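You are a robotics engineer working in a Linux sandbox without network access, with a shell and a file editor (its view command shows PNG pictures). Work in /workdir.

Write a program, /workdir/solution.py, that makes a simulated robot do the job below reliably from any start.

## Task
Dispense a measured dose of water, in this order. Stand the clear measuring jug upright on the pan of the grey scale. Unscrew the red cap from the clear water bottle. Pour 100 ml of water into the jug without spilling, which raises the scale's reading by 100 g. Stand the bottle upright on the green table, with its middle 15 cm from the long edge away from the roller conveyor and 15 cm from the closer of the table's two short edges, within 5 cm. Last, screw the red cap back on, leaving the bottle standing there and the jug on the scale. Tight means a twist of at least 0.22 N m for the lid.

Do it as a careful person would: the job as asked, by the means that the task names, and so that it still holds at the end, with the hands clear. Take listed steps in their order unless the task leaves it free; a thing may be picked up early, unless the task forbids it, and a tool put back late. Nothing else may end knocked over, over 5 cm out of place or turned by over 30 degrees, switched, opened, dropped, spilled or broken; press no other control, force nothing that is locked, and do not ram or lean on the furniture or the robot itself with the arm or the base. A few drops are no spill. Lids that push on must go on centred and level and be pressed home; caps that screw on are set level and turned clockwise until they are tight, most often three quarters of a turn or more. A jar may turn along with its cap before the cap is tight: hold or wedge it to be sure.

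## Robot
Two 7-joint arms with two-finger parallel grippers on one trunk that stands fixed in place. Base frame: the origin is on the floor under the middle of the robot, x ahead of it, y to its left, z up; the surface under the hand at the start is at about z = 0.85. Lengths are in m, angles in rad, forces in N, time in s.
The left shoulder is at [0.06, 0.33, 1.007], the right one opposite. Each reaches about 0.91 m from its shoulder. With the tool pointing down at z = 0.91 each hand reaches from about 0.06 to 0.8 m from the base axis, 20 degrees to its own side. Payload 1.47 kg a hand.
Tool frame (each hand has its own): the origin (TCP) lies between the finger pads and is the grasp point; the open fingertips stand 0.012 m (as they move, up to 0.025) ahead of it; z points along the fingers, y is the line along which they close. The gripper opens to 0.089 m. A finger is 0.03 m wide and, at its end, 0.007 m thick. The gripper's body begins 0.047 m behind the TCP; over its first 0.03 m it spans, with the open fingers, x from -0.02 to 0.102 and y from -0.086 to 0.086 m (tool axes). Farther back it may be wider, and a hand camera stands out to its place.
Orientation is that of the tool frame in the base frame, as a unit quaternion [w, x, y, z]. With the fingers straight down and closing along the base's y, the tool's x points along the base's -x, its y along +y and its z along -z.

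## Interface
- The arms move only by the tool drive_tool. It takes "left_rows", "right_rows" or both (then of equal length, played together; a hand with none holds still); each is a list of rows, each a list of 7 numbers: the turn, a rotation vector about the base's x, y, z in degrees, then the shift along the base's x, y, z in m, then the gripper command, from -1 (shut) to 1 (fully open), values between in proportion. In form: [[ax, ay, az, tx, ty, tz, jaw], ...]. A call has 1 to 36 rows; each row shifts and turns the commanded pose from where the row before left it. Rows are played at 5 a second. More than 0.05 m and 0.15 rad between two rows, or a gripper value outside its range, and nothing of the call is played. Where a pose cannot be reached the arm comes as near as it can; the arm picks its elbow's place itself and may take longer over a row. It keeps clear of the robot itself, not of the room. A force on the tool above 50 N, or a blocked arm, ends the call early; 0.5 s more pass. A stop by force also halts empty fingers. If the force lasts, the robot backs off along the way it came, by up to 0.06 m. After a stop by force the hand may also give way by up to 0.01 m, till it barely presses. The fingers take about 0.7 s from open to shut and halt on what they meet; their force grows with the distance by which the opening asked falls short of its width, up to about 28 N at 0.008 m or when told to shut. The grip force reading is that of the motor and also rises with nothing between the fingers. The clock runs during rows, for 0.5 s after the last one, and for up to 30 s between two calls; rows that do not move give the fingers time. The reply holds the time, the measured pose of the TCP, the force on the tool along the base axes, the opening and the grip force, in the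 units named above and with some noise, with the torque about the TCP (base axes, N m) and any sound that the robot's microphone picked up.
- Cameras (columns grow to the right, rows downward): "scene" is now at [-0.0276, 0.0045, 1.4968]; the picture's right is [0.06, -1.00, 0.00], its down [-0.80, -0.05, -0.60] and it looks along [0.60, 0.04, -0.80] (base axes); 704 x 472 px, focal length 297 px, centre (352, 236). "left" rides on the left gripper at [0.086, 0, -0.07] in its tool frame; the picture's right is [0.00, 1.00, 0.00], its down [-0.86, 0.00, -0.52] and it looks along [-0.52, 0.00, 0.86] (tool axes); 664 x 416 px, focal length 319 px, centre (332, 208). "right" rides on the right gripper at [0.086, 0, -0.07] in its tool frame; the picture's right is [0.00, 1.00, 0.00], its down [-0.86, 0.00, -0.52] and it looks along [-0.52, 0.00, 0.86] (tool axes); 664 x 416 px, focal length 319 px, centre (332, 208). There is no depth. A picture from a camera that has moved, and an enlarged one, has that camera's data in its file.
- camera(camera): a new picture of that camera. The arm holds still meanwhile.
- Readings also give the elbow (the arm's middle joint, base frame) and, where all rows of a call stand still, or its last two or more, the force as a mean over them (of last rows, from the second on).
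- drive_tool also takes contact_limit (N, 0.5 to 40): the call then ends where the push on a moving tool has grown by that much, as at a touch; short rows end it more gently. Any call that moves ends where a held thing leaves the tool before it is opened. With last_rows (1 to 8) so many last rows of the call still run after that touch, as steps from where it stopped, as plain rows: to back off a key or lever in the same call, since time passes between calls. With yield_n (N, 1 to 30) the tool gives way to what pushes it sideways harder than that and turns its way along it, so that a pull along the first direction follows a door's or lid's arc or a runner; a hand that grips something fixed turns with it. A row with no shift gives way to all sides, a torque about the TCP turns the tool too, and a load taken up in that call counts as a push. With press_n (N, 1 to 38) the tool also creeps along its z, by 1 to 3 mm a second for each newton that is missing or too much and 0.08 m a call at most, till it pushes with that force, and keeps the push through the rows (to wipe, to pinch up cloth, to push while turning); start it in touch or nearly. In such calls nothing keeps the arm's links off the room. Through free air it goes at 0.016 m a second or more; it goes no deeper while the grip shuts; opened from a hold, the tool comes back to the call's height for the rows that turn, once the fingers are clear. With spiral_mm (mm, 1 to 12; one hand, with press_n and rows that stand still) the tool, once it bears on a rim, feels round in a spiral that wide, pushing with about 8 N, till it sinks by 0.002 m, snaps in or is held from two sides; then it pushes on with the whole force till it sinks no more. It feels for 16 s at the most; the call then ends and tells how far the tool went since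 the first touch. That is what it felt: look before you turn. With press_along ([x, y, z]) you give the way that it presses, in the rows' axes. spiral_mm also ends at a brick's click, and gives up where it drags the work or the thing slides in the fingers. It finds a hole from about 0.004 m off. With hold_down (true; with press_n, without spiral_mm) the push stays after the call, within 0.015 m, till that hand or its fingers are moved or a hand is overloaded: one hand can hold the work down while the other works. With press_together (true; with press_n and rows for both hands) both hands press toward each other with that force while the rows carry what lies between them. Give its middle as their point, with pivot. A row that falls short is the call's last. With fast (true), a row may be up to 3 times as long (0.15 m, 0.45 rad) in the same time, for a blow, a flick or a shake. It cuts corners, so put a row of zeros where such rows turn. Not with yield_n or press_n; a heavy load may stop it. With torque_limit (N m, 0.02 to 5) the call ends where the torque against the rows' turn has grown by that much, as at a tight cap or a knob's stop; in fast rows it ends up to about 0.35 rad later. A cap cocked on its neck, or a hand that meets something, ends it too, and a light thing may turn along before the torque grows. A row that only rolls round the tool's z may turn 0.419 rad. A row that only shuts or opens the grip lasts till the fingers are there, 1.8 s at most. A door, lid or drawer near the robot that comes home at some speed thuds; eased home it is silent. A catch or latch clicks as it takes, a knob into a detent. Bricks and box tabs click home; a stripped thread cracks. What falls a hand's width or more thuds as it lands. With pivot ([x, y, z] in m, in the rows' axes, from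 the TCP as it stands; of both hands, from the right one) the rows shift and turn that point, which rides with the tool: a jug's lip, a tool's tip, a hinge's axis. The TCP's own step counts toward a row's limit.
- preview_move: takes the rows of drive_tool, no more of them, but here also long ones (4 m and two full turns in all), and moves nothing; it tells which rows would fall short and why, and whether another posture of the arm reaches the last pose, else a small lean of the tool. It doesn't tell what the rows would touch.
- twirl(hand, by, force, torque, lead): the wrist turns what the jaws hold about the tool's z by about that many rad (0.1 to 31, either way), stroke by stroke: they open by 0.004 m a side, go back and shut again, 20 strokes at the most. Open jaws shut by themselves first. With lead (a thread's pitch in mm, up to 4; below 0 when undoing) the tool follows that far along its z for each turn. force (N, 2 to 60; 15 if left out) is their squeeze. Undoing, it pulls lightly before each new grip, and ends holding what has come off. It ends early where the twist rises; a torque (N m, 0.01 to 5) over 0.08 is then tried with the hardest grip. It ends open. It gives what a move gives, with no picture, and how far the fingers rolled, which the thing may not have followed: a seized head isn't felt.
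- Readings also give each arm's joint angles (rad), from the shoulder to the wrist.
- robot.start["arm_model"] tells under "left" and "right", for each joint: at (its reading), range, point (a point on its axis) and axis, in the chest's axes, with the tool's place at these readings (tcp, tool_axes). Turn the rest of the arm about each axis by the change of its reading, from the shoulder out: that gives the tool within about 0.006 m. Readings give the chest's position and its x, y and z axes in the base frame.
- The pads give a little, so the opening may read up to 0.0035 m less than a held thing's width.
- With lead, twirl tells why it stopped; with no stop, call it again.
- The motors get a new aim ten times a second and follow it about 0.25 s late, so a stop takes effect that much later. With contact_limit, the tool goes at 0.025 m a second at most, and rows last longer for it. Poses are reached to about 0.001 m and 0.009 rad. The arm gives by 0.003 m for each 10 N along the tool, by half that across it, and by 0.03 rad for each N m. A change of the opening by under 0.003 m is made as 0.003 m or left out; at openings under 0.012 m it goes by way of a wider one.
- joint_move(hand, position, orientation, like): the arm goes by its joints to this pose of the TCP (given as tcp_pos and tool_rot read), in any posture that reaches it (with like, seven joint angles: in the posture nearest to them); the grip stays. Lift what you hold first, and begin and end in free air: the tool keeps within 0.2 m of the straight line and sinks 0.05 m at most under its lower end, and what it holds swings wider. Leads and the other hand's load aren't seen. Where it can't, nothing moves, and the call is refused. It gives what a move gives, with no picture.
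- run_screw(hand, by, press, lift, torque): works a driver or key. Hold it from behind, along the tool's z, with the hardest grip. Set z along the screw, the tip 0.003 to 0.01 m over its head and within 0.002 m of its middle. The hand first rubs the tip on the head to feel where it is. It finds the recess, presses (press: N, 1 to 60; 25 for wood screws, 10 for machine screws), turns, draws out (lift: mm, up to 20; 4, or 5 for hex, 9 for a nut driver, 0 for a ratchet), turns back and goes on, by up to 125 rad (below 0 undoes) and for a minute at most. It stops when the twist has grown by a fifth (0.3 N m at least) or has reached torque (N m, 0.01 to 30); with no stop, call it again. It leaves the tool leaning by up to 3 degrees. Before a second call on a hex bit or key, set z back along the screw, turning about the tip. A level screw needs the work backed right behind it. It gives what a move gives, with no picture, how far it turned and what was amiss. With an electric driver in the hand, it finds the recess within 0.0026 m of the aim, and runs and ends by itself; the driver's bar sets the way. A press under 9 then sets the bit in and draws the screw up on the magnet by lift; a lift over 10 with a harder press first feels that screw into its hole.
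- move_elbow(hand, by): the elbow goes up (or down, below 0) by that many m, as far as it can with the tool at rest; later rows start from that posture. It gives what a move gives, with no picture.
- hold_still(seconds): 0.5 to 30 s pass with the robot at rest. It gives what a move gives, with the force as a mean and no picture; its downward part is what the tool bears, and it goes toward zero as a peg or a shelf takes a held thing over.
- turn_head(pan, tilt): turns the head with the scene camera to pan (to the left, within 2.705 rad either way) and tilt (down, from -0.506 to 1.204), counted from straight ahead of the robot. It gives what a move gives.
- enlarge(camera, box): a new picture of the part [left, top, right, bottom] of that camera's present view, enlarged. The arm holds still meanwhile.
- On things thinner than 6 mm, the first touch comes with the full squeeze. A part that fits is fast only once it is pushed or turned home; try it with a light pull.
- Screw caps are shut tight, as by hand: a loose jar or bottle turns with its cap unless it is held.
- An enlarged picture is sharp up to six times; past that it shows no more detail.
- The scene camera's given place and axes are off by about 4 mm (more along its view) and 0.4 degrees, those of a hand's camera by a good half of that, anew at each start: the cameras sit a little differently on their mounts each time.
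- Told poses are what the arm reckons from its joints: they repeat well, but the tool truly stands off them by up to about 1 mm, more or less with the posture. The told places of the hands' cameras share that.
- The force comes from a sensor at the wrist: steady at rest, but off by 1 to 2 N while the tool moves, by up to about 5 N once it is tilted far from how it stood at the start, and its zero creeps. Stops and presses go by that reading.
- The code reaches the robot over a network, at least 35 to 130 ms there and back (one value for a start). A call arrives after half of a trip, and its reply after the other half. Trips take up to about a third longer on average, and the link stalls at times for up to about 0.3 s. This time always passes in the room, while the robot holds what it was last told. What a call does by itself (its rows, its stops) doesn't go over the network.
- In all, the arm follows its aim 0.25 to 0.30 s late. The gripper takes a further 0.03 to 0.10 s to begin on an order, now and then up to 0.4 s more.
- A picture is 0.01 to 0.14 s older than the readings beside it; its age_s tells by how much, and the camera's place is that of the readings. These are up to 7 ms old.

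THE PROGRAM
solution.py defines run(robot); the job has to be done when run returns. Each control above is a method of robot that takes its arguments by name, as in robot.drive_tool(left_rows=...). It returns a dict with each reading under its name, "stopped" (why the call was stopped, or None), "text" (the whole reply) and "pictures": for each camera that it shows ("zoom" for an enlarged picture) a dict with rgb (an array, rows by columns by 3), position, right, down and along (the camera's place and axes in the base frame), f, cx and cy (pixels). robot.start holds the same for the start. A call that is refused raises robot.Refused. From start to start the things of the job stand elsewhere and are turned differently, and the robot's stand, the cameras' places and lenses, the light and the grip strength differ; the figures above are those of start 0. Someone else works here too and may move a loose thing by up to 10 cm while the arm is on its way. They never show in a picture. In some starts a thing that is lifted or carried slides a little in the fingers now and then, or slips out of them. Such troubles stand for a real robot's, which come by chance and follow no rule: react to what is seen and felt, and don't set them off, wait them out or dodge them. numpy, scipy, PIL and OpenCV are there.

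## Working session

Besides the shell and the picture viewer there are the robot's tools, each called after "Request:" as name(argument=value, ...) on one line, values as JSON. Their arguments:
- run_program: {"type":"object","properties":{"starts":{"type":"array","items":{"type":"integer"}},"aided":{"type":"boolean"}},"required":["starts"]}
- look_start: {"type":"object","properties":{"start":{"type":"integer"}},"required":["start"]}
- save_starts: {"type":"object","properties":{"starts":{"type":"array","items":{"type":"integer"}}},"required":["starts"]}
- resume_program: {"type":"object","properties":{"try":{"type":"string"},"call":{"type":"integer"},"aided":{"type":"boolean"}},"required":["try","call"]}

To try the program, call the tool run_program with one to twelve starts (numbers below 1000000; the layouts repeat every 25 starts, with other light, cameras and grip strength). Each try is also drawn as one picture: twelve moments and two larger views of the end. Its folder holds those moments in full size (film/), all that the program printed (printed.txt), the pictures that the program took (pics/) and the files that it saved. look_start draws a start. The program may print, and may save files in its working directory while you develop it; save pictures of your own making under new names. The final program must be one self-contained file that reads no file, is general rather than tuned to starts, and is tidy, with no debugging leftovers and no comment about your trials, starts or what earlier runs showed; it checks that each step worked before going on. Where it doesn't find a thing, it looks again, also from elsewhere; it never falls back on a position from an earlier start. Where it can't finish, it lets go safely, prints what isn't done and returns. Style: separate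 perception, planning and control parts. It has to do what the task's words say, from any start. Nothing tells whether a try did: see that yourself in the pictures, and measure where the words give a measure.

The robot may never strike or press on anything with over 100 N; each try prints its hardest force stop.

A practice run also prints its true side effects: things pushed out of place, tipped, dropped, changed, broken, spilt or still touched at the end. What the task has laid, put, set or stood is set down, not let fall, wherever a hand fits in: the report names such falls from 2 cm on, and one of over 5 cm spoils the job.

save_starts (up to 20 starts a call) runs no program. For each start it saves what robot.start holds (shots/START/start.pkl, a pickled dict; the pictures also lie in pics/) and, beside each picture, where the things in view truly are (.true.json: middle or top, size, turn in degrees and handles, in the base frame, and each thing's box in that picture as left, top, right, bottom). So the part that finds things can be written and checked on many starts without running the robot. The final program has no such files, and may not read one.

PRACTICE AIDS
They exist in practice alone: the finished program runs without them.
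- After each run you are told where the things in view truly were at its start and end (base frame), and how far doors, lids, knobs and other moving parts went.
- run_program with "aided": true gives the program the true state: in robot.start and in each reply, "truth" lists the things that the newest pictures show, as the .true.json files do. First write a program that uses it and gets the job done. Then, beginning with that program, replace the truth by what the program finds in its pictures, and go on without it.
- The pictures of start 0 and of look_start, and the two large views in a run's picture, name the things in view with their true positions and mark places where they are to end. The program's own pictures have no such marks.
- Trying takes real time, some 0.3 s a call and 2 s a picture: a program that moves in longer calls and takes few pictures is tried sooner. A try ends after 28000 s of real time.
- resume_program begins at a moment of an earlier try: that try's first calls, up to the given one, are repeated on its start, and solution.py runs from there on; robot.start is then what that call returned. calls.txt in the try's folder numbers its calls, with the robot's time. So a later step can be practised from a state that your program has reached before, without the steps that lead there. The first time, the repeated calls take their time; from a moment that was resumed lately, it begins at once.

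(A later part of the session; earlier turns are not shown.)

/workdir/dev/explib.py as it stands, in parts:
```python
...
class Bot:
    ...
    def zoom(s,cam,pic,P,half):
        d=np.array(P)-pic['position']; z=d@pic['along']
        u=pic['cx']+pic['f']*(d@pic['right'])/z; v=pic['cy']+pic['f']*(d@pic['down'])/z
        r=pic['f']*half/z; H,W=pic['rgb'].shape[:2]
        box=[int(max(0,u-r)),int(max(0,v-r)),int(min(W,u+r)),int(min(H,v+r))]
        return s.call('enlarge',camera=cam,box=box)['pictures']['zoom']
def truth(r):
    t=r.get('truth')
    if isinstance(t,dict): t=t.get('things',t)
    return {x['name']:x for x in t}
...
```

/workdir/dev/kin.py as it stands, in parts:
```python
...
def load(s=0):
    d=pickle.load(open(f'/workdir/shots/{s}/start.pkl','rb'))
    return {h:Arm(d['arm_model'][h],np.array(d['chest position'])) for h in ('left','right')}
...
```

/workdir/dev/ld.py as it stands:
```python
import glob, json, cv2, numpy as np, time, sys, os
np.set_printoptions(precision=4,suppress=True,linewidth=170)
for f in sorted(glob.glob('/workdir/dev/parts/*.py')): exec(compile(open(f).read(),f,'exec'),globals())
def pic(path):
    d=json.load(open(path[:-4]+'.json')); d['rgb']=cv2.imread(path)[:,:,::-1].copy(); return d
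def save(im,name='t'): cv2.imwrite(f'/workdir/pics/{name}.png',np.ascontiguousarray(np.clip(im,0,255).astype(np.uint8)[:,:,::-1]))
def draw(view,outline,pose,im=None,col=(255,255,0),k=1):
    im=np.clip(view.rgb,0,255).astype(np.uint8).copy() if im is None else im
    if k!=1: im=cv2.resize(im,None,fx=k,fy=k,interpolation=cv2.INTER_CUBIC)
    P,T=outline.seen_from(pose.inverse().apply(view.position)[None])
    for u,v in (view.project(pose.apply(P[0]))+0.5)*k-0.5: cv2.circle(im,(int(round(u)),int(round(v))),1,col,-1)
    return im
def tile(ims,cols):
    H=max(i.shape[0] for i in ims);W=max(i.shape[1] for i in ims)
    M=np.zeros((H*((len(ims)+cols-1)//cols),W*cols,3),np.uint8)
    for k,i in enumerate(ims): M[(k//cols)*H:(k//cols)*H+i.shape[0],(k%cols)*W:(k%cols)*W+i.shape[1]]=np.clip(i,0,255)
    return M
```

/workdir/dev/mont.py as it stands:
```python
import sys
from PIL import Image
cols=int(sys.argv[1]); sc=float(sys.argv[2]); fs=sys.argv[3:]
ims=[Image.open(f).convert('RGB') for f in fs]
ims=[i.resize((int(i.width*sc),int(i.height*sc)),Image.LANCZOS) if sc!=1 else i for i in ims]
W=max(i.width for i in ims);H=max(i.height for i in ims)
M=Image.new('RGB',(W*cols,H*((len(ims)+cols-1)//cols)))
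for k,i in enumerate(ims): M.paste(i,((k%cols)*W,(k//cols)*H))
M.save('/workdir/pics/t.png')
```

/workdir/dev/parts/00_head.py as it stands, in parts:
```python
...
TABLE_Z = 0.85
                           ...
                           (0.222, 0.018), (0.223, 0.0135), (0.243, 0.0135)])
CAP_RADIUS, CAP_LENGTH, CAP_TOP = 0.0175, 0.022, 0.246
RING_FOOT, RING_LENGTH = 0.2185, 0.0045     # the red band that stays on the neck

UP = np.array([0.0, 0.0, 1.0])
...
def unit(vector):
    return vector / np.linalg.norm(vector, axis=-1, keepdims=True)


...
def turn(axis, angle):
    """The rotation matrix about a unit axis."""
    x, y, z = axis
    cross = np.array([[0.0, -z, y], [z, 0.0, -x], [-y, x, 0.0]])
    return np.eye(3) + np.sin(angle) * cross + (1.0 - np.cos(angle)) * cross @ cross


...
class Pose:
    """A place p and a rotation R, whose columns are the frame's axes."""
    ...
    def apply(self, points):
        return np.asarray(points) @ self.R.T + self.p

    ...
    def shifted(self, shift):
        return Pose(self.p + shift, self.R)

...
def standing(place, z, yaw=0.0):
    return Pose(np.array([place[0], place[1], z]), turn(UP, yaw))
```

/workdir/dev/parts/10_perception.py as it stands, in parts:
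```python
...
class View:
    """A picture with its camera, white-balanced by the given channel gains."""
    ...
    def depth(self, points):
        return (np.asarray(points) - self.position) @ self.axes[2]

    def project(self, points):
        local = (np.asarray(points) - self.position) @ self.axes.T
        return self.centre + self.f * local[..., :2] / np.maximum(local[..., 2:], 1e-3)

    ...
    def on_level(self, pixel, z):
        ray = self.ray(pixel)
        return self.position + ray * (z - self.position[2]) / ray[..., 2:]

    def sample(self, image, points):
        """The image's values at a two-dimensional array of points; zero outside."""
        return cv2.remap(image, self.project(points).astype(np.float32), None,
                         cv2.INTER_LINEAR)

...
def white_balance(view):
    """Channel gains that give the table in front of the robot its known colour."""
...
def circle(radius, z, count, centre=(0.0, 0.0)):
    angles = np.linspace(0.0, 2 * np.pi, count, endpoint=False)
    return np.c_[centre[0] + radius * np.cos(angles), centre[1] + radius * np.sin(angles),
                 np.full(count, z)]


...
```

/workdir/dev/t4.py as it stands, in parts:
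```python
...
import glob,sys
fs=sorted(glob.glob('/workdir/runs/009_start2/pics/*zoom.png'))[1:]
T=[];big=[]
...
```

View /workdir/pics/t.png

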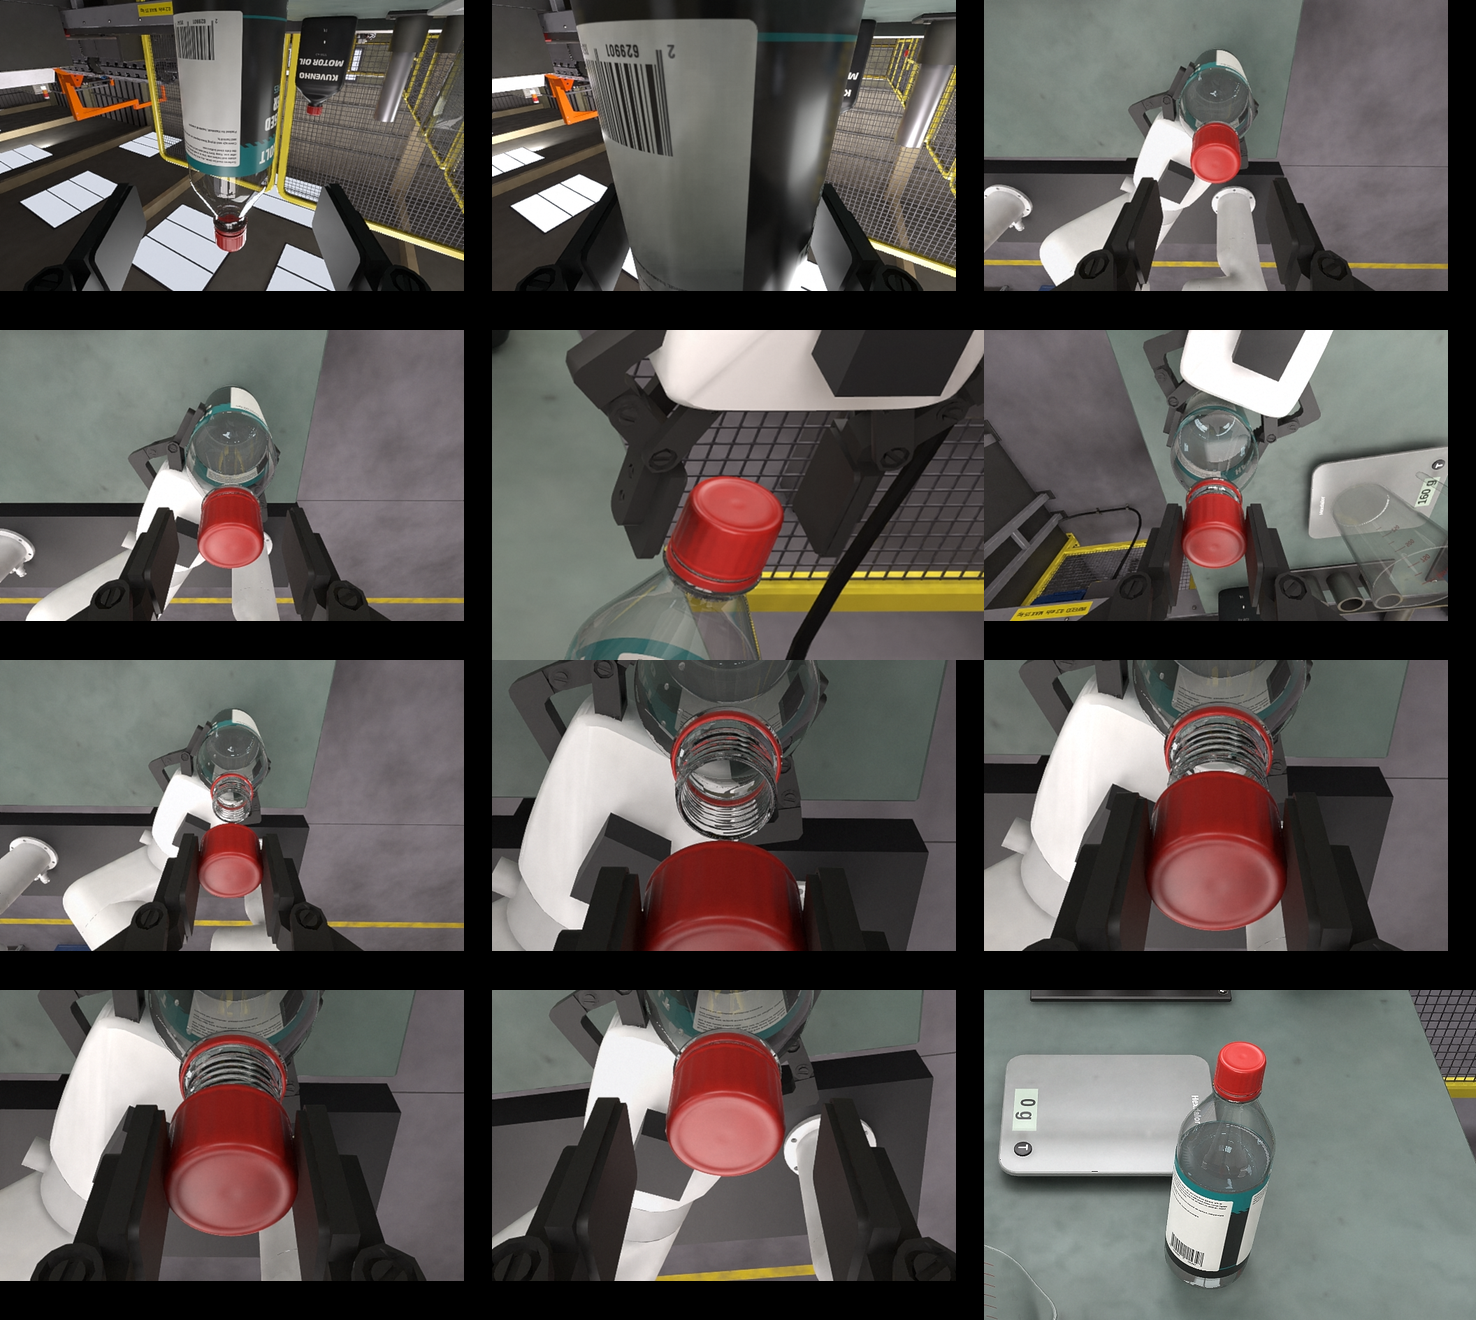

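```bash
cd /workdir; cat > dev/t6.py <<'E'
import json,pickle,numpy as np,glob
np.set_printoptions(precision=3,suppress=True,linewidth=170)
d=pickle.load(open('shots/0/start.pkl','rb'))
print(list(d.keys()))
for h in ('left','right'):
    m=d['arm_model'][h]; print(h); print(np.array(m['range']).T); print(np.array(m['point'])); 
for s in range(25):
    T={}
    for k in [s]+([s+25] if s<15 else []):
      for f in glob.glob(f'shots/{k}/pics/*.true.json')+glob.glob(f'shots/{k}/*.true.json'):
        t=json.load(open(f)); t=t.get('things',t) if isinstance(t,dict) else t
        for x in t: T[x['name']]=x
    g=lambda n,k='centre': T.get(n,{}).get(k)
    print(s,'jug',g('measuring jug'),g('measuring jug','yaw'),g('measuring jug','tilt'),'bot',g('deionised water bottle'),'pan',g('kitchen scale pan','top'))
print(T.keys())
E
python dev/t6.py; cat runs/011_start3/truth.json | head -c 1500
```

```text
['stopped', 'text', 'time_s', 'left_tcp_pos', 'left_tool_rot', 'left_ft_force', 'left_ft_torque', 'left_grip_width', 'left_grip_force', 'left_joint angles', 'left_elbow', 'right_tcp_pos', 'right_tool_rot', 'right_ft_force', 'right_ft_torque', 'right_grip_width', 'right_grip_force', 'right_joint angles', 'right_elbow', 'chest position', 'chest axes', 'head pan, tilt', 'pictures', 'arm_model']
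left
[[-3.054 -2.025 -3.054 -0.052 -3.054 -1.658 -3.054]
 [ 3.054  2.059  3.054  3.159  3.054  3.107  3.054]]
[[0.06  0.33  0.   ]
 [0.06  0.33  0.   ]
 [0.019 0.377 0.286]
 [0.061 0.346 0.297]
 [0.31  0.169 0.47 ]
 [0.31  0.169 0.47 ]
 [0.371 0.124 0.373]]
right
[[-3.054 -2.025 -3.054 -0.052 -3.054 -1.658 -3.054]
 [ 3.054  2.059  3.054  3.159  3.054  3.107  3.054]]
[[ 0.06  -0.33   0.   ]
 [ 0.06  -0.33   0.   ]
 [ 0.022 -0.439  0.269]
 [ 0.059 -0.407  0.288]
 [ 0.285 -0.237  0.496]
 [ 0.285 -0.237  0.496]
 [ 0.343 -0.188  0.399]]
0 jug [0.284, 0.101, 0.922] 89.0 0 bot [0.43, -0.115, 0.971] pan [0.6, -0.048, 0.868]
1 jug [0.405, 0.214, 0.922] -88.0 0 bot [0.386, -0.193, 0.971] pan [0.65, 0.052, 0.868]
2 jug [0.405, 0.158, 0.922] 120.0 0 bot [0.457, -0.281, 0.971] pan [0.65, -0.048, 0.868]
3 jug [0.497, 0.176, 0.898] 137.0 86 bot [0.441, -0.013, 0.971] pan [0.65, 0.002, 0.868]
4 jug [0.423, 0.158, 0.922] -60.0 0 bot [0.491, -0.1, 0.971] pan [0.7, 0.002, 0.868]
5 jug [0.38, 0.174, 0.922] 24.0 0 bot [0.458, -0.206, 0.971] pan [0.65, 0.002, 0.868]
6 jug [0.451, 0.164, 0.922] -12.0 0 bot [0.48, -0.088, 0.971] pan [0.65, 0.052, 0.868]
7 jug [0.582, 0.245, 0.922] -95.0 0 bot [0.474, -0.086, 0.971] pan [0.65, 0.002, 0.868]
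8 jug [0.385, 0.075, 0.922] 89.0 0 bot [0.449, -0.227, 0.971] pan [0.6, 0.002, 0.868]
9 jug [0.414, 0.248, 0.922] -140.0 0 bot [0.452, 0.013, 0.971] pan [0.65, 0.002, 0.868]
10 jug [0.523, 0.226, 0.922] 4.0 0 bot [0.494, -0.309, 0.971] pan [0.7, -0.048, 0.868]
11 jug [0.398, 0.229, 0.922] -55.0 0 bot [0.433, -0.089, 0.971] pan [0.65, 0.052, 0.868]
12 jug [0.429, 0.183, 0.922] 103.0 0 bot [0.414, -0.15, 0.971] pan [0.65, 0.052, 0.868]
13 jug [0.455, 0.203, 0.922] -176.0 0 bot [0.395, -0.02, 0.971] pan [0.65, 0.052, 0.868]
14 jug [0.496, 0.166, 0.922] 48.0 0 bot [0.454, -0.219, 0.971] pan [0.7, 0.052, 0.868]
15 jug [0.492, 0.174, 0.922] 13.0 0 bot [0.344, -0.045, 0.971] pan [0.6, -0.048, 0.868]
16 jug [0.368, 0.047, 0.922] -165.0 0 bot [0.426, -0.21, 0.971] pan [0.65, 0.002, 0.868]
17 jug [0.35, 0.09, 0.922] -158.0 0 bot [0.391, -0.079, 0.971] pan [0.6, 0.052, 0.868]
18 jug [0.384, 0.249, 0.922] -168.0 0 bot [0.432, -0.128, 0.971] pan [0.65, 0.002, 0.868]
19 jug [0.424, 0.098, 0.922] -125.0 0 bot [0.484, -0.147, 0.971] pan [0.65, -0.048, 0.868]
20 jug [0.427, 0.136, 0.922] 27.0 0 bot [0.427, -0.219, 0.971] pan [0.7, 0.002, 0.868]
21 jug [0.407, 0.203, 0.922] -8.0 0 bot [0.464, -0.25, 0.971] pan [0.65, -0.048, 0.868]
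22 jug [0.573, 0.248, 0.922] 42.0 0 bot [0.531, -0.191, 0.971] pan [0.7, 0.002, 0.868]
23 jug [0.39, 0.076, 0.922] 147.0 0 bot [0.458, -0.1, 0.971] pan [0.6, -0.048, 0.868]
24 jug [0.428, 0.16, 0.922] 123.0 0 bot [0.585, -0.161, 0.971] pan [0.7, 0.002, 0.868]
dict_keys(['measuring jug', 'kitchen scale pan', 'deionised water bottle', 'deburring table', 'lid'])
{"measuring jug": {"name": "measuring jug", "centre": [0.497, 0.176, 0.898], "size": [0.173, 0.12, 0.145], "yaw": 137.0, "tilt": 86, "foot_top_z": [0.801, 0.996], "handles": [[0.439, 0.22, 0.863]]}, "kitchen scale pan": {"name": "kitchen scale pan", "top": [0.65, 0.002, 0.868], "size": [0.146, 0.14], "yaw": 180.0}, "deionised water bottle": {"name": "deionised water bottle", "centre": [0.441, -0.013, 0.971], "size": [0.076, 0.076, 0.243], "yaw": -136.0, "tilt": 0, "foot_top_z": [0.85, 1.093]}, "deburring table": {"name": "deburring table", "top": [0.45, 0.13, 0.85], "size": [0.26, 0.84], "yaw": 180.0}, "lid": {"name": "lid", "centre": [0.441, -0.013, 1.085], "size": [0.035, 0.035, 0.022], "yaw": -136.0, "tilt": 0, "foot_top_z": [1.074, 1.096]}}
```

```bash
cd /workdir; python dev/mont.py 2 1 runs/011_start3/pics/005_scene.png runs/011_start3/pics/008_zoom.png
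```

```text
(no output)
```

View /workdir/pics/t.png

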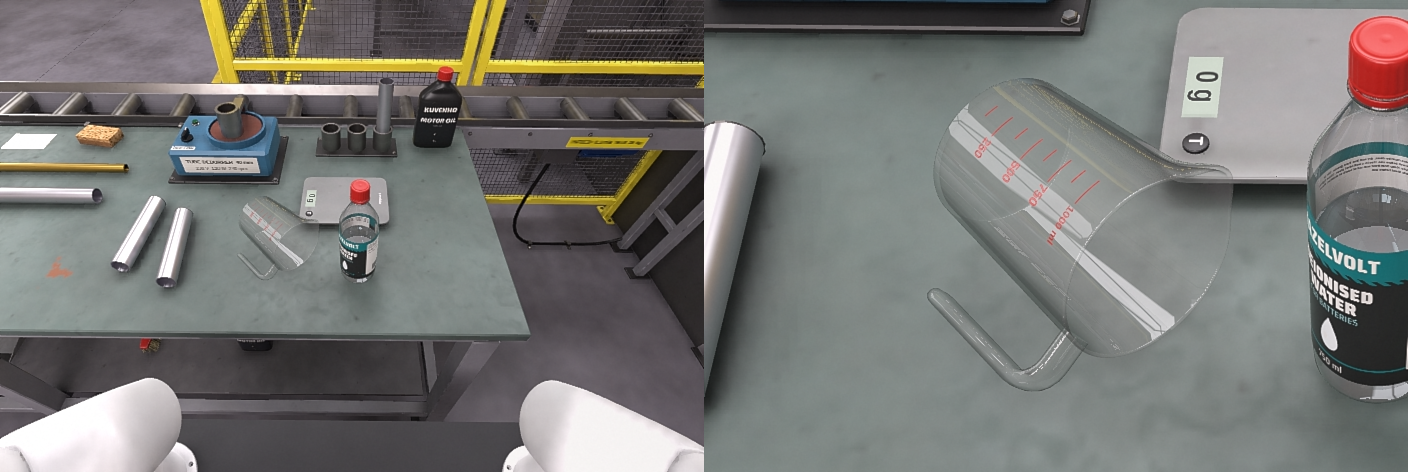

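```bash
cd /workdir; cat > dev/parts/11_red.py <<'E'

# ---- Red parts: the cap, and the band that it leaves on the neck ---------------------

def turned_shape(profile):
    """Points all over a shape of revolution, from its pairs of height and radius."""
    return np.concatenate([circle(radius, z, 72) for z, radius in profile])


CAP_SHAPE = turned_shape(CAP_PROFILE)
BAND_SHAPE = turned_shape(BAND_PROFILE)
CAPPED_SHAPE = np.r_[CAP_SHAPE + CAP_SEAT * UP, BAND_SHAPE]
COMPASS = circle(1.0, 0.0, 48)[:, :2]


def red_patches(view):
    """The pixels of each connected red patch."""
    r, g, b = cv2.GaussianBlur(view.rgb, (0, 0), 0.7).transpose(2, 0, 1)
    redness = (r - np.maximum(g, b) - np.abs(g - b)) / (r + 25.0)
    mask = (redness > 0.17).astype(np.uint8)
    count, labels, stats, _ = cv2.connectedComponentsWithStats(mask)
    patches = []
    for label in range(1, count):
        left, top, width, height, area = stats[label]
        if area >= 8:
            rows, columns = np.nonzero(labels[top:top + height, left:left + width] == label)
            patches.append(np.c_[columns + left, rows + top].astype(float))
    return patches


def patches_at(view, patches, point, reach):
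    """The patches whose middle lies within reach, in m, of a point's place in the view."""
    pixels = reach * view.f / max(float(view.depth(point)), 0.02)
    return [patch for patch in patches
            if np.linalg.norm(patch.mean(axis=0) - view.project(point)) < pixels]


def fit_silhouette(view, pixels, shape, pose_of, start, directions=COMPASS):
    """Fit a convex shape to a patch, by how far both reach in each direction.

    Gives the parameters of pose_of and the misfit in m.
    """
    reach = (pixels @ directions.T).max(axis=0) + 0.5
    metres = float(view.depth(pose_of(start).apply(shape.mean(axis=0)))) / view.f

    def misfit(values):
        outline = view.project(pose_of(values).apply(shape))
        return ((outline @ directions.T).max(axis=0) - reach) * metres

    result = least_squares(misfit, start, loss="cauchy", f_scale=max(0.0003, 0.5 * metres),
                           x_scale="jac", max_nfev=60)
    return result.x, float(np.percentile(np.abs(result.fun), 70))


def fit_standing(view, pixels, shape, z, directions=COMPASS):
    """Where an upright shape with its origin at height z stands, and the misfit."""
    guess = view.on_level(pixels.mean(axis=0), z + shape[:, 2].mean())
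    if view.depth(guess) < 0.03:
        return guess, np.inf
    place, misfit = fit_silhouette(view, pixels, shape, lambda xy: standing(xy, z), guess[:2],
                                   directions)
    return np.array([*place, z]), misfit


def inside(area, place):
    return area[0][0] < place[0] < area[0][1] and area[1][0] < place[1] < area[1][1]


def find_capped_bottle(view, area):
    """The foot of the closed bottle, found by its cap; None if that isn't seen."""
    patches, found = red_patches(view), []
    for patch in patches:
        middle = view.on_level(patch.mean(axis=0), TABLE_Z + CAP_SEAT + CAP_LENGTH / 2)
        metres = float(view.depth(middle)) / view.f
        if metres > 0 and inside(area, middle) and len(patch) * metres ** 2 > 0.02 ** 2:
            pixels = np.concatenate(patches_at(view, patches, middle, 0.024))
            foot, misfit = fit_standing(view, pixels, CAPPED_SHAPE, TABLE_Z)
            if misfit < 0.0008 + 0.6 * metres:
                found.append((misfit, foot))
    return min(found, key=lambda item: item[0])[1] if found else None
E
python - <<'E'
import re
s=open('/workdir/dev/parts/00_head.py').read()
s=s.replace('''CAP_RADIUS, CAP_LENGTH, CAP_TOP = 0.0175, 0.022, 0.246
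RING_FOOT, RING_LENGTH = 0.2185, 0.0045     # the red band that stays on the neck
''','''CAP_RADIUS, CAP_LENGTH = 0.0175, 0.022
CAP_SEAT = 0.224                # the height of the shut cap's lower edge on the bottle
CAP_PROFILE = np.array([(0.0, 0.0175), (0.020, 0.0175), (0.022, 0.0155)])
BAND_PROFILE = np.array([(0.2195, 0.0170), (0.2235, 0.0170)])      # it stays on the neck
''')
open('/workdir/dev/parts/00_head.py','w').write(s)
E
cat > dev/t7.py <<'E'
exec(open('/workdir/dev/ld.py').read())
P='/workdir/runs/007_start2/pics/'; Q='/workdir/runs/010_start2/pics/'
ims=[]
for f in [P+'039_left.png',P+'050_right.png',P+'052_right.png',P+'054_zoom.png',Q+'228_zoom.png',Q+'214_zoom.png',Q+'220_zoom.png','/workdir/runs/011_start0/pics/010_zoom.png','/workdir/runs/011_start0/pics/005_scene.png']:
    v=View(pic(f)); t=time.time(); r=find_capped_bottle(v,((0.2,0.75),(-0.4,0.4))); print(f[-24:],r,round(time.time()-t,2),v.size,v.f)
    im=np.clip(v.rgb,0,255).astype(np.uint8).copy()
    for p in red_patches(v): im[p[:,1].astype(int),p[:,0].astype(int),2]=255
    if r is not None:
        h=cv2.convexHull(np.float32(v.project(CAPPED_SHAPE+r))); cv2.polylines(im,[np.int32(np.round(h*16))],True,(0,255,0),1,cv2.LINE_AA,4)
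    ims.append(cv2.resize(im,None,fx=.75,fy=.75,interpolation=cv2.INTER_AREA))
save(tile(ims,3))
E
python dev/t7.py
```

```text
start2/pics/039_left.png None 0.02 [664 416] 319.4
tart2/pics/050_right.png None 0.01 [664 416] 319.4
tart2/pics/052_right.png None 0.01 [664 416] 319.4
start2/pics/054_zoom.png [ 0.4528 -0.2777  0.85  ] 0.02 [704 472] 2448.1
start2/pics/228_zoom.png None 0.02 [664 416] 626.8
start2/pics/214_zoom.png None 0.02 [664 416] 830.5
start2/pics/220_zoom.png None 0.03 [664 416] 681.4
start0/pics/010_zoom.png [ 0.4274 -0.1099  0.85  ] 0.01 [704 472] 1239.7
tart0/pics/005_scene.png None 0.02 [704 472] 296.8
```

View /workdir/pics/t.png

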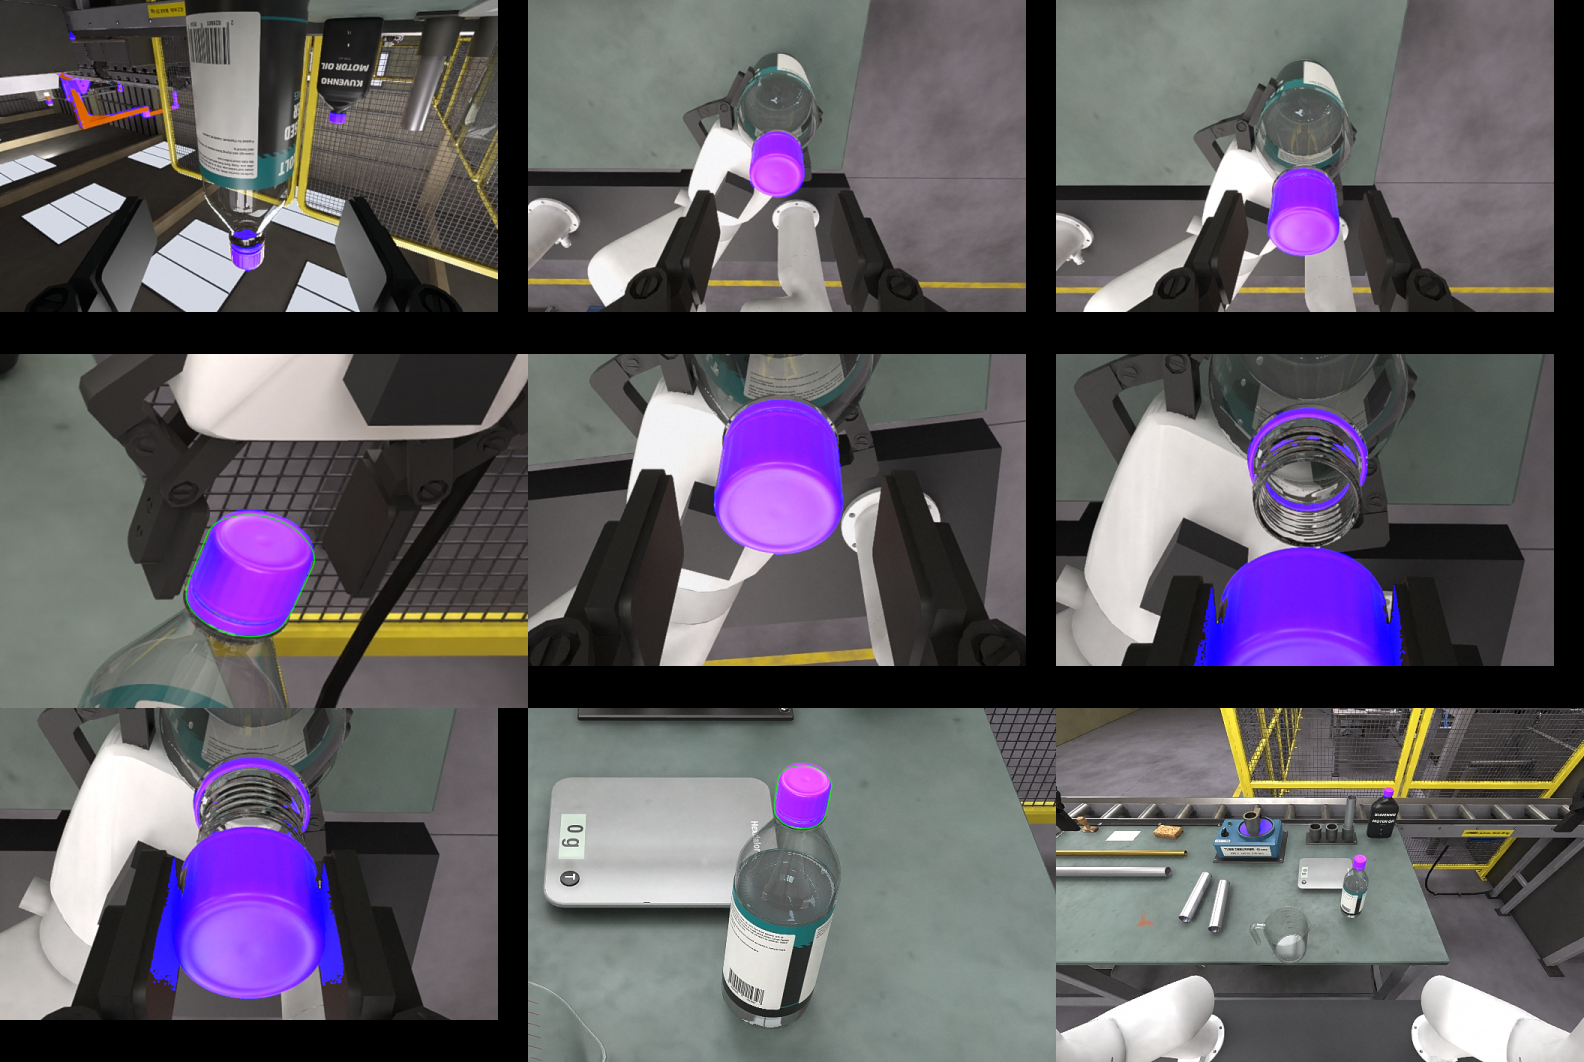

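```bash
cd /workdir; cat > dev/t8.py <<'E'
exec(open('/workdir/dev/ld.py').read())
P='/workdir/runs/007_start2/pics/'; Q='/workdir/runs/010_start2/pics/'
fs=[P+'050_right.png',P+'052_right.png',P+'054_zoom.png',Q+'228_zoom.png']
D=[]
for f in fs:
    v=View(pic(f)); p=max(red_patches(v),key=len); D.append((v,(p@COMPASS.T).max(0)+0.3))
def shape(a):
    rt,c,zb,rb,rl=a
    prof=[(0.224,rl),(0.246-c,rt),(0.246-0.3*c,rt-0.3*c),(0.246,rt-c),(zb,rb),(0.2235,rb)]
    return turned_shape(prof)
def res(x):
    S=shape(x[:5]); out=[]
    for k,(v,h) in enumerate(D):
        o=np.array([*x[5+2*k:7+2*k],0.85+(x[13] if k in(0,1,3) else 0)]); m=v.depth(o+[0,0,.23])/v.f
        out.append(((v.project(S+o)@COMPASS.T).max(0)-h)*m*1000)
    return np.concatenate(out)
x0=np.r_[0.0172,0.002,0.2195,0.017,0.0172,[0.457,-0.281]*3,0.441,-0.251,0]
r=least_squares(res,x0,x_scale=0.001); print(r.x*1000); print(np.abs(r.fun).reshape(4,-1).max(1),r.fun.reshape(4,-1).std(1))
E
python dev/t8.py; python - <<'E'
import cv2
im=cv2.imread('/workdir/runs/007_start2/pics/054_zoom.png')[180:420,220:460]
im2=cv2.imread('/workdir/runs/010_start2/pics/214_zoom.png')[40:280,220:460]
im3=cv2.imread('/workdir/runs/010_start2/pics/228_zoom.png')[40:280,220:460]
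import numpy as np
cv2.imwrite('/workdir/pics/t.png',cv2.resize(np.hstack([im,im2,im3]),None,fx=2,fy=2,interpolation=cv2.INTER_CUBIC))
E
```

```text
[  16.8482    1.2185  217.9964   17.451    17.8996  455.3967 -281.002   455.5721 -280.7038  454.9496 -278.9497  439.1591 -249.9255    2.4832]
[0.7423 0.4702 0.5778 0.3364] [0.2571 0.1843 0.1641 0.0821]
```

View /workdir/pics/t.png

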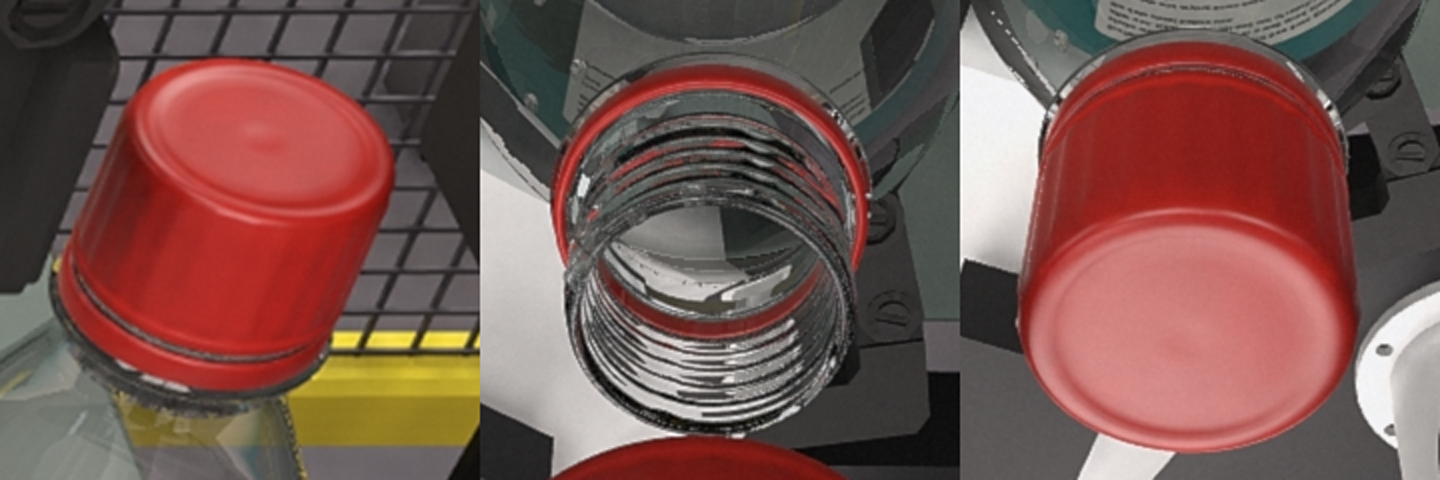

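```bash
cd /workdir; python - <<'E'
s=open('/workdir/dev/parts/00_head.py').read()
s=s.replace('''CAP_PROFILE = np.array([(0.0, 0.0175), (0.020, 0.0175), (0.022, 0.0155)])
BAND_PROFILE = np.array([(0.2195, 0.0170), (0.2235, 0.0170)])      # it stays on the neck
''','''CAP_PROFILE = np.array([(0.0, 0.0176), (0.0207, 0.0169), (0.0216, 0.0165), (0.022, 0.0156)])
BAND_PROFILE = np.array([(0.2185, 0.0174), (0.2225, 0.0174)])      # it stays on the neck
''')
open('/workdir/dev/parts/00_head.py','w').write(s)
E
cat > dev/parts/11_red.py <<'E'

# ---- Red parts: the cap, and the band that it leaves on the neck ---------------------

def turned_shape(profile):
    """Points all over a shape of revolution, from its pairs of height and radius."""
    return np.concatenate([circle(radius, z, 72) for z, radius in profile])


CAP_SHAPE = turned_shape(CAP_PROFILE)
BAND_SHAPE = turned_shape(BAND_PROFILE)
CAPPED_SHAPE = np.r_[CAP_SHAPE + CAP_SEAT * UP, BAND_SHAPE]
COMPASS = circle(1.0, 0.0, 48)[:, :2]


def red_patches(view):
    """The pixels of each connected red patch, without the dim glow that it casts."""
    r, g, b = cv2.GaussianBlur(view.rgb, (0, 0), 0.7).transpose(2, 0, 1)
    excess = r - np.maximum(g, b) - np.abs(g - b)
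    mask = (excess > 0.17 * (r + 25.0)).astype(np.uint8)
    count, labels, stats, _ = cv2.connectedComponentsWithStats(mask)
    patches = []
    for label in range(1, count):
        left, top, width, height, area = stats[label]
        if area >= 8:
            rows, columns = np.nonzero(labels[top:top + height, left:left + width] == label)
            strength = excess[rows + top, columns + left]
            pixels = np.c_[columns + left, rows + top].astype(float)
            patches.append(pixels[strength > 0.5 * np.median(strength)])
    return patches


def pixels_near(view, patches, point, reach):
    """All patches whose middle lies within reach, in m, of a point's place in the view."""
    limit = reach * view.f / max(float(view.depth(point)), 0.02)
    near = [patch for patch in patches
            if np.linalg.norm(patch.mean(axis=0) - view.project(point)) < limit]
    return np.concatenate(near + [np.zeros((0, 2))])


def fit_silhouette(view, pixels, points_of, start, directions=COMPASS):
    """Fit a convex shape to a patch, by how far both reach in each direction.

    points_of gives the shape's points for some parameters.  Returns the parameters, or
    None where the patch doesn't have that shape.
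    """
    metres = float(view.depth(points_of(start).mean(axis=0))) / view.f
    if len(pixels) < 20 or metres * view.f < 0.04:
        return None
    reach = (pixels @ directions.T).max(axis=0) + 0.3

    def misfit(values):
        return ((view.project(points_of(values)) @ directions.T).max(axis=0) - reach) * metres

    tolerance = 0.0005 + 0.6 * metres
    start = least_squares(misfit, start, x_scale="jac", max_nfev=20).x
    result = least_squares(misfit, start, loss="cauchy", f_scale=tolerance / 2, x_scale="jac",
                           max_nfev=40)
    return result.x if np.percentile(np.abs(result.fun), 70) < tolerance else None


def fit_upright(view, pixels, shape, z, directions=COMPASS):
    """Where an upright shape stands if its origin is at height z; None if it doesn't."""
    middle = shape.mean(axis=0)
    guess = view.on_level(pixels.mean(axis=0), z + middle[2]) - middle
    origin = fit_silhouette(view, pixels, lambda place: shape + place, guess, directions)
    if origin is None:
        return None
    on_level = view.on_level(view.project(origin + middle), z + middle[2])
    size_ratio = view.depth(origin + middle) / view.depth(on_level)
    return on_level - middle if abs(size_ratio - 1.0) < 0.15 else None


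def inside(area, place):
    return area[0][0] < place[0] < area[0][1] and area[1][0] < place[1] < area[1][1]


def find_capped_bottle(view, area):
    """The foot of the closed bottle, found by its cap; None if that isn't seen."""
    patches = red_patches(view)
    for patch in sorted(patches, key=len, reverse=True)[:12]:
        middle = view.on_level(patch.mean(axis=0), TABLE_Z + CAP_SEAT + CAP_LENGTH / 2)
        if view.depth(middle) > 0.04 and inside(area, middle):
            pixels = pixels_near(view, patches, middle, 0.024)
            foot = fit_upright(view, pixels, CAPPED_SHAPE, TABLE_Z)
            if foot is not None:
                return foot
    return None


def find_open_bottle(view, foot, reach):
    """The foot of the open bottle, near the given one, found by the band on its neck."""
    middle = foot + BAND_SHAPE.mean(axis=0)
    solid = (0.022 * view.f / float(view.depth(middle))) ** 2
    thin = [patch for patch in red_patches(view) if len(patch) < solid]
    pixels = pixels_near(view, thin, middle, reach)
    if len(pixels) < 20:
        return None
    downward = unit(view.project(middle - 0.01 * UP) - view.project(middle))
    unhidden = COMPASS[COMPASS @ downward > -0.15]
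    return fit_upright(view, pixels, BAND_SHAPE, foot[2], unhidden)


def cap_in_tool(shift_x, shift_z, pitch):
    """A gripped cap's frame in the tool's: upside down, and free in the pads' plane."""
    rotation = turn((0.0, 1.0, 0.0), np.pi + pitch)
    return Pose(np.array([shift_x, 0.0, shift_z]), rotation)


def find_held_cap(view, tool, expected):
    """The values for cap_in_tool that the hand's own camera shows; None for no cap."""
    middle = (tool @ cap_in_tool(*expected)).apply(CAP_SHAPE.mean(axis=0))
    limit = 0.025 * view.f / float(view.depth(middle))
    near = [patch for patch in red_patches(view)
            if np.linalg.norm(patch.mean(axis=0) - view.project(middle)) < limit]
    if not near:
        return None

    def points_of(values):
        held = cap_in_tool(*values[:3]).shifted([0.0, values[3], 0.0])
        return (tool @ held).apply(CAP_SHAPE)

    values = fit_silhouette(view, max(near, key=len), points_of, np.r_[expected, 0.0])
    return None if values is None else values[:3]
E
cat > dev/t7.py <<'E'
exec(open('/workdir/dev/ld.py').read())
P='/workdir/runs/007_start2/pics/'; Q='/workdir/runs/010_start2/pics/'
for f in [P+'039_left.png',P+'050_right.png',P+'052_right.png',P+'054_zoom.png',Q+'228_zoom.png',Q+'227_right.png',Q+'214_zoom.png',Q+'220_zoom.png']:
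    v=View(pic(f)); t=time.time(); r=find_capped_bottle(v,((0.2,0.75),(-0.4,0.4))); print(f[-24:],r,round(time.time()-t,2))
for d in sorted(glob.glob('/workdir/runs/011_*')):
    T=json.load(open(d+'/truth.json')); g=white_balance(View(pic(d+'/pics/005_scene.png'))); out=[]
    for n in ('005_scene','007_zoom','010_zoom'):
        r=find_capped_bottle(View(pic(d+f'/pics/{n}.png'),g),((0.2,0.8),(-0.45,0.4))); out.append(None if r is None else (r[:2]-T['lid']['centre'][:2])*1000)
    print(d[-8:],*out)
for f in ['213_right','214_zoom','216_right','217_zoom','219_right','220_zoom']:
    v=View(pic(Q+f+'.png')); R=v.axes.T@np.array([[0,1,0],[-.857,0,-.515],[-.515,0,.857]]); tool=Pose(v.position-R@[0.086,0,-0.07],R)
    print(f,find_open_bottle(v,np.array([0.44,-0.25,0.85]),0.025),tool.p,find_held_cap(v,tool,[0,0.03,0]))
E
python dev/t7.py; fc-list | grep -i -E "liberation|arial" | head -3; find / -name "*.ttf" 2>/dev/null | head; ls runs/009_start2/pics | grep png | head -50 | tr '\n' ' '
```

```text
start2/pics/039_left.png None 0.03
tart2/pics/050_right.png [ 0.454  -0.2809  0.85  ] 0.01
tart2/pics/052_right.png [ 0.4533 -0.2808  0.85  ] 0.01
start2/pics/054_zoom.png [ 0.4547 -0.2788  0.85  ] 0.02
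start2/pics/228_zoom.png [ 0.4372 -0.2496  0.85  ] 0.02
tart2/pics/227_right.png [ 0.4371 -0.2496  0.85  ] 0.01
start2/pics/214_zoom.png None 0.13
start2/pics/220_zoom.png None 0.14
1_start0 [-0.7112  4.7033] [-0.4254  4.6012] [-0.4967  4.5922]
1_start1 [-5.7739  1.1925] [-6.0173  1.2695] [-6.1344  1.3207]
_start10 [-5.1756  4.9783] [-6.8519  5.6798] [-5.9644  5.4782]
_start13 [-1.8203 -4.1964] [-1.9247 -4.2524] [-1.9288 -4.2348]
_start14 [-3.3112  4.2612] [-3.851   4.4243] [-4.0419  4.4152]
_start15 [-1.1936  1.9789] [-1.0245  1.7466] [-1.0784  1.7617]
_start18 [-2.7562  1.8996] [-3.3281  2.06  ] [-3.2882  2.0276]
_start23 [ 3.0051 -1.665 ] [ 2.5352 -1.9202] [ 2.6315 -1.8791]
1_start3 [ 7.1304 -0.8957] [ 7.1566 -1.2017] [ 7.2307 -1.1869]
1_start4 [ 0.5087 -3.6074] None [-0.2799 -3.745 ]
1_start7 [ 2.4795 -2.4235] [ 1.6666 -2.6088] [ 2.0551 -2.6751]
1_start9 [0.4698 0.5729] [0.2058 0.5633] [0.2866 0.5954]
213_right [ 0.4375 -0.2504  0.85  ] [ 0.4392 -0.2505  1.1646] [-0.0036  0.0298 -0.1067]
214_zoom [ 0.4374 -0.2505  0.85  ] [ 0.4391 -0.2506  1.1645] None
216_right [ 0.4372 -0.2503  0.85  ] [ 0.4389 -0.2506  1.1441] None
217_zoom [ 0.4373 -0.2503  0.85  ] [ 0.4389 -0.2506  1.1441] None
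219_right [ 0.4372 -0.2505  0.85  ] [ 0.439  -0.2508  1.1312] [-0.0039  0.03   -0.1151]
220_zoom [ 0.4373 -0.2504  0.85  ] [ 0.439  -0.2508  1.1312] [-0.0035  0.0298 -0.0766]
067_zoom.png 069_right.png 088_right.png 089_scene.png 092_zoom.png 094_zoom.png 098_zoom.png 100_zoom.png 103_zoom.png 105_zoom.png 109_zoom.png 111_zoom.png 114_zoom.png 117_zoom.png 120_zoom.png 122_zoom.png 125_zoom.png 128_zoom.png 131_zoom.png 133_zoom.png 136_zoom.png 139_zoom.png 142_zoom.png 144_zoom.png 147_zoom.png 150_zoom.png 153_zoom.png 155_zoom.png 158_zoom.png 160_zoom.png 161_zoom.png 165_zoom.png 167_zoom.png 170_zoom.png 172_zoom.png 176_zoom.png 178_zoom.png 181_zoom.png 183_zoom.png 184_zoom.png 186_zoom.png 188_zoom.png 191_zoom.png bash: fc-list: command not found
```

```bash
cd /workdir; cat > dev/parts/12_display.py <<'E'

# ---- The scale's display -------------------------------------------------------------

GLYPH_SIZE = (7, 10)            # columns and rows of ink levels from 0 to 9
GLYPHS = [
@@GLYPHS@@
]
DISPLAY_STEP = 0.0002


def display_ink(view, scale):
    """The display, seen straight and upright, as ink from 0 to 1; None if it isn't seen."""
    rows, columns = np.meshgrid(np.arange(-0.024, 0.024, DISPLAY_STEP),
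                                np.arange(-0.044, 0.044, DISPLAY_STEP), indexing="ij")
    points = scale.apply(DISPLAY_CENTRE + np.dstack([rows, columns, np.zeros_like(rows)]))
    image = view.sample(view.rgb, points)
    r, g, b = cv2.GaussianBlur(image, (0, 0), 2.0).transpose(2, 0, 1)
    height, width = (np.array(DISPLAY_SIZE) / DISPLAY_STEP).astype(int)
    glow = np.clip(2 * g - r - b, -10.0, 40.0) * (g > 0.7 * np.percentile(g, 80))
    sums = cv2.matchTemplate(np.float32(glow), np.ones((height, width), np.float32),
                             cv2.TM_CCORR)
    top, left = np.unravel_index(np.argmax(sums), sums.shape)
    grey = image[top + 6:top + height - 2, left + 12:left + width - 12].mean(axis=2)
    paper, black = np.percentile(grey, 70), np.percentile(grey, 1)
    return np.clip((paper - grey) / (paper - black), 0, 1) if black < 0.65 * paper else None


def glyph_boxes(ink):
    """Left, top, width and height of each character, from left to right."""
    _, _, stats, _ = cv2.connectedComponentsWithStats((ink > 0.55).astype(np.uint8))
    boxes = []
    for left, top, width, height, _ in sorted(map(tuple, stats[1:])):
        if 0.008 < height * DISPLAY_STEP < 0.016:
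            count = max(1, round(width / height / 0.75))
            boxes += [(left + k * width / count, top, width / count, height)
                      for k in range(count)]
    return boxes


def glyph_image(ink, box):
    left, top, width, height = box
    patch = cv2.getRectSubPix(ink, (round(0.75 * height), int(height)),
                              (left + (width - 1) / 2, top + (height - 1) / 2))
    return cv2.resize(patch, GLYPH_SIZE, interpolation=cv2.INTER_AREA).ravel()


def read_display(view, scale):
    """The grams on the display; None unless all of it reads cleanly."""
    ink = display_ink(view, scale)
    boxes = [] if ink is None else glyph_boxes(ink)
    if not 2 <= len(boxes) <= 5:
        return None
    digits, unit_sign = boxes[:-1], boxes[-1]
    off_centre = (digits[0][0] + unit_sign[0] + unit_sign[2] - ink.shape[1]) / 2 * DISPLAY_STEP
    if unit_sign[1] < digits[-1][1] + 0.12 * digits[-1][3] or abs(off_centre) > 0.003:
        return None
    patterns = np.array([[int(level) for level in glyph] for glyph in GLYPHS], float)
    grams = 0
    for box in digits:
        likeness = np.corrcoef(glyph_image(ink, box), patterns)[0, 1:]
        if not likeness.max() > 0.85:
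            return None
        grams = 10 * grams + int(np.argmax(likeness))
    return grams
E
cp dev/parts/12_display.py /tmp/12.py; sed -i 's/@@GLYPHS@@//' dev/parts/12_display.py
cat > dev/t9.py <<'E'
exec(open('/workdir/dev/ld.py').read())
scale=standing((0.65,-0.048+0.018),TABLE_Z,np.pi/2)
fs=sorted(glob.glob('/workdir/runs/009_start2/pics/*zoom.png'))
ims=[]
for f in fs[-26:]:
    v=View(pic(f)); ink=display_ink(v,scale)
    if ink is None: print(f,None); continue
    im=np.dstack([255-255*ink]*3).astype(np.uint8).copy()
    for l,t,w,h in glyph_boxes(ink): cv2.rectangle(im,(int(l),int(t)),(int(l+w),int(t+h)),(255,0,0),1)
    cv2.putText(im,f[-12:-9],(0,12),0,0.4,(0,0,255)); ims.append(cv2.copyMakeBorder(im,2,2,2,2,0))
print(glyph_boxes(ink))
save(tile(ims,5))
E
python dev/t9.py
```

```text
[(np.float64(11.0), np.int32(7), np.float64(49.0), np.int32(71)), (np.float64(70.0), np.int32(8), np.float64(47.0), np.int32(69)), (np.float64(126.0), np.int32(8), np.float64(47.0), np.int32(69)), (np.float64(208.0), np.int32(24), np.float64(50.0), np.int32(75))]
```

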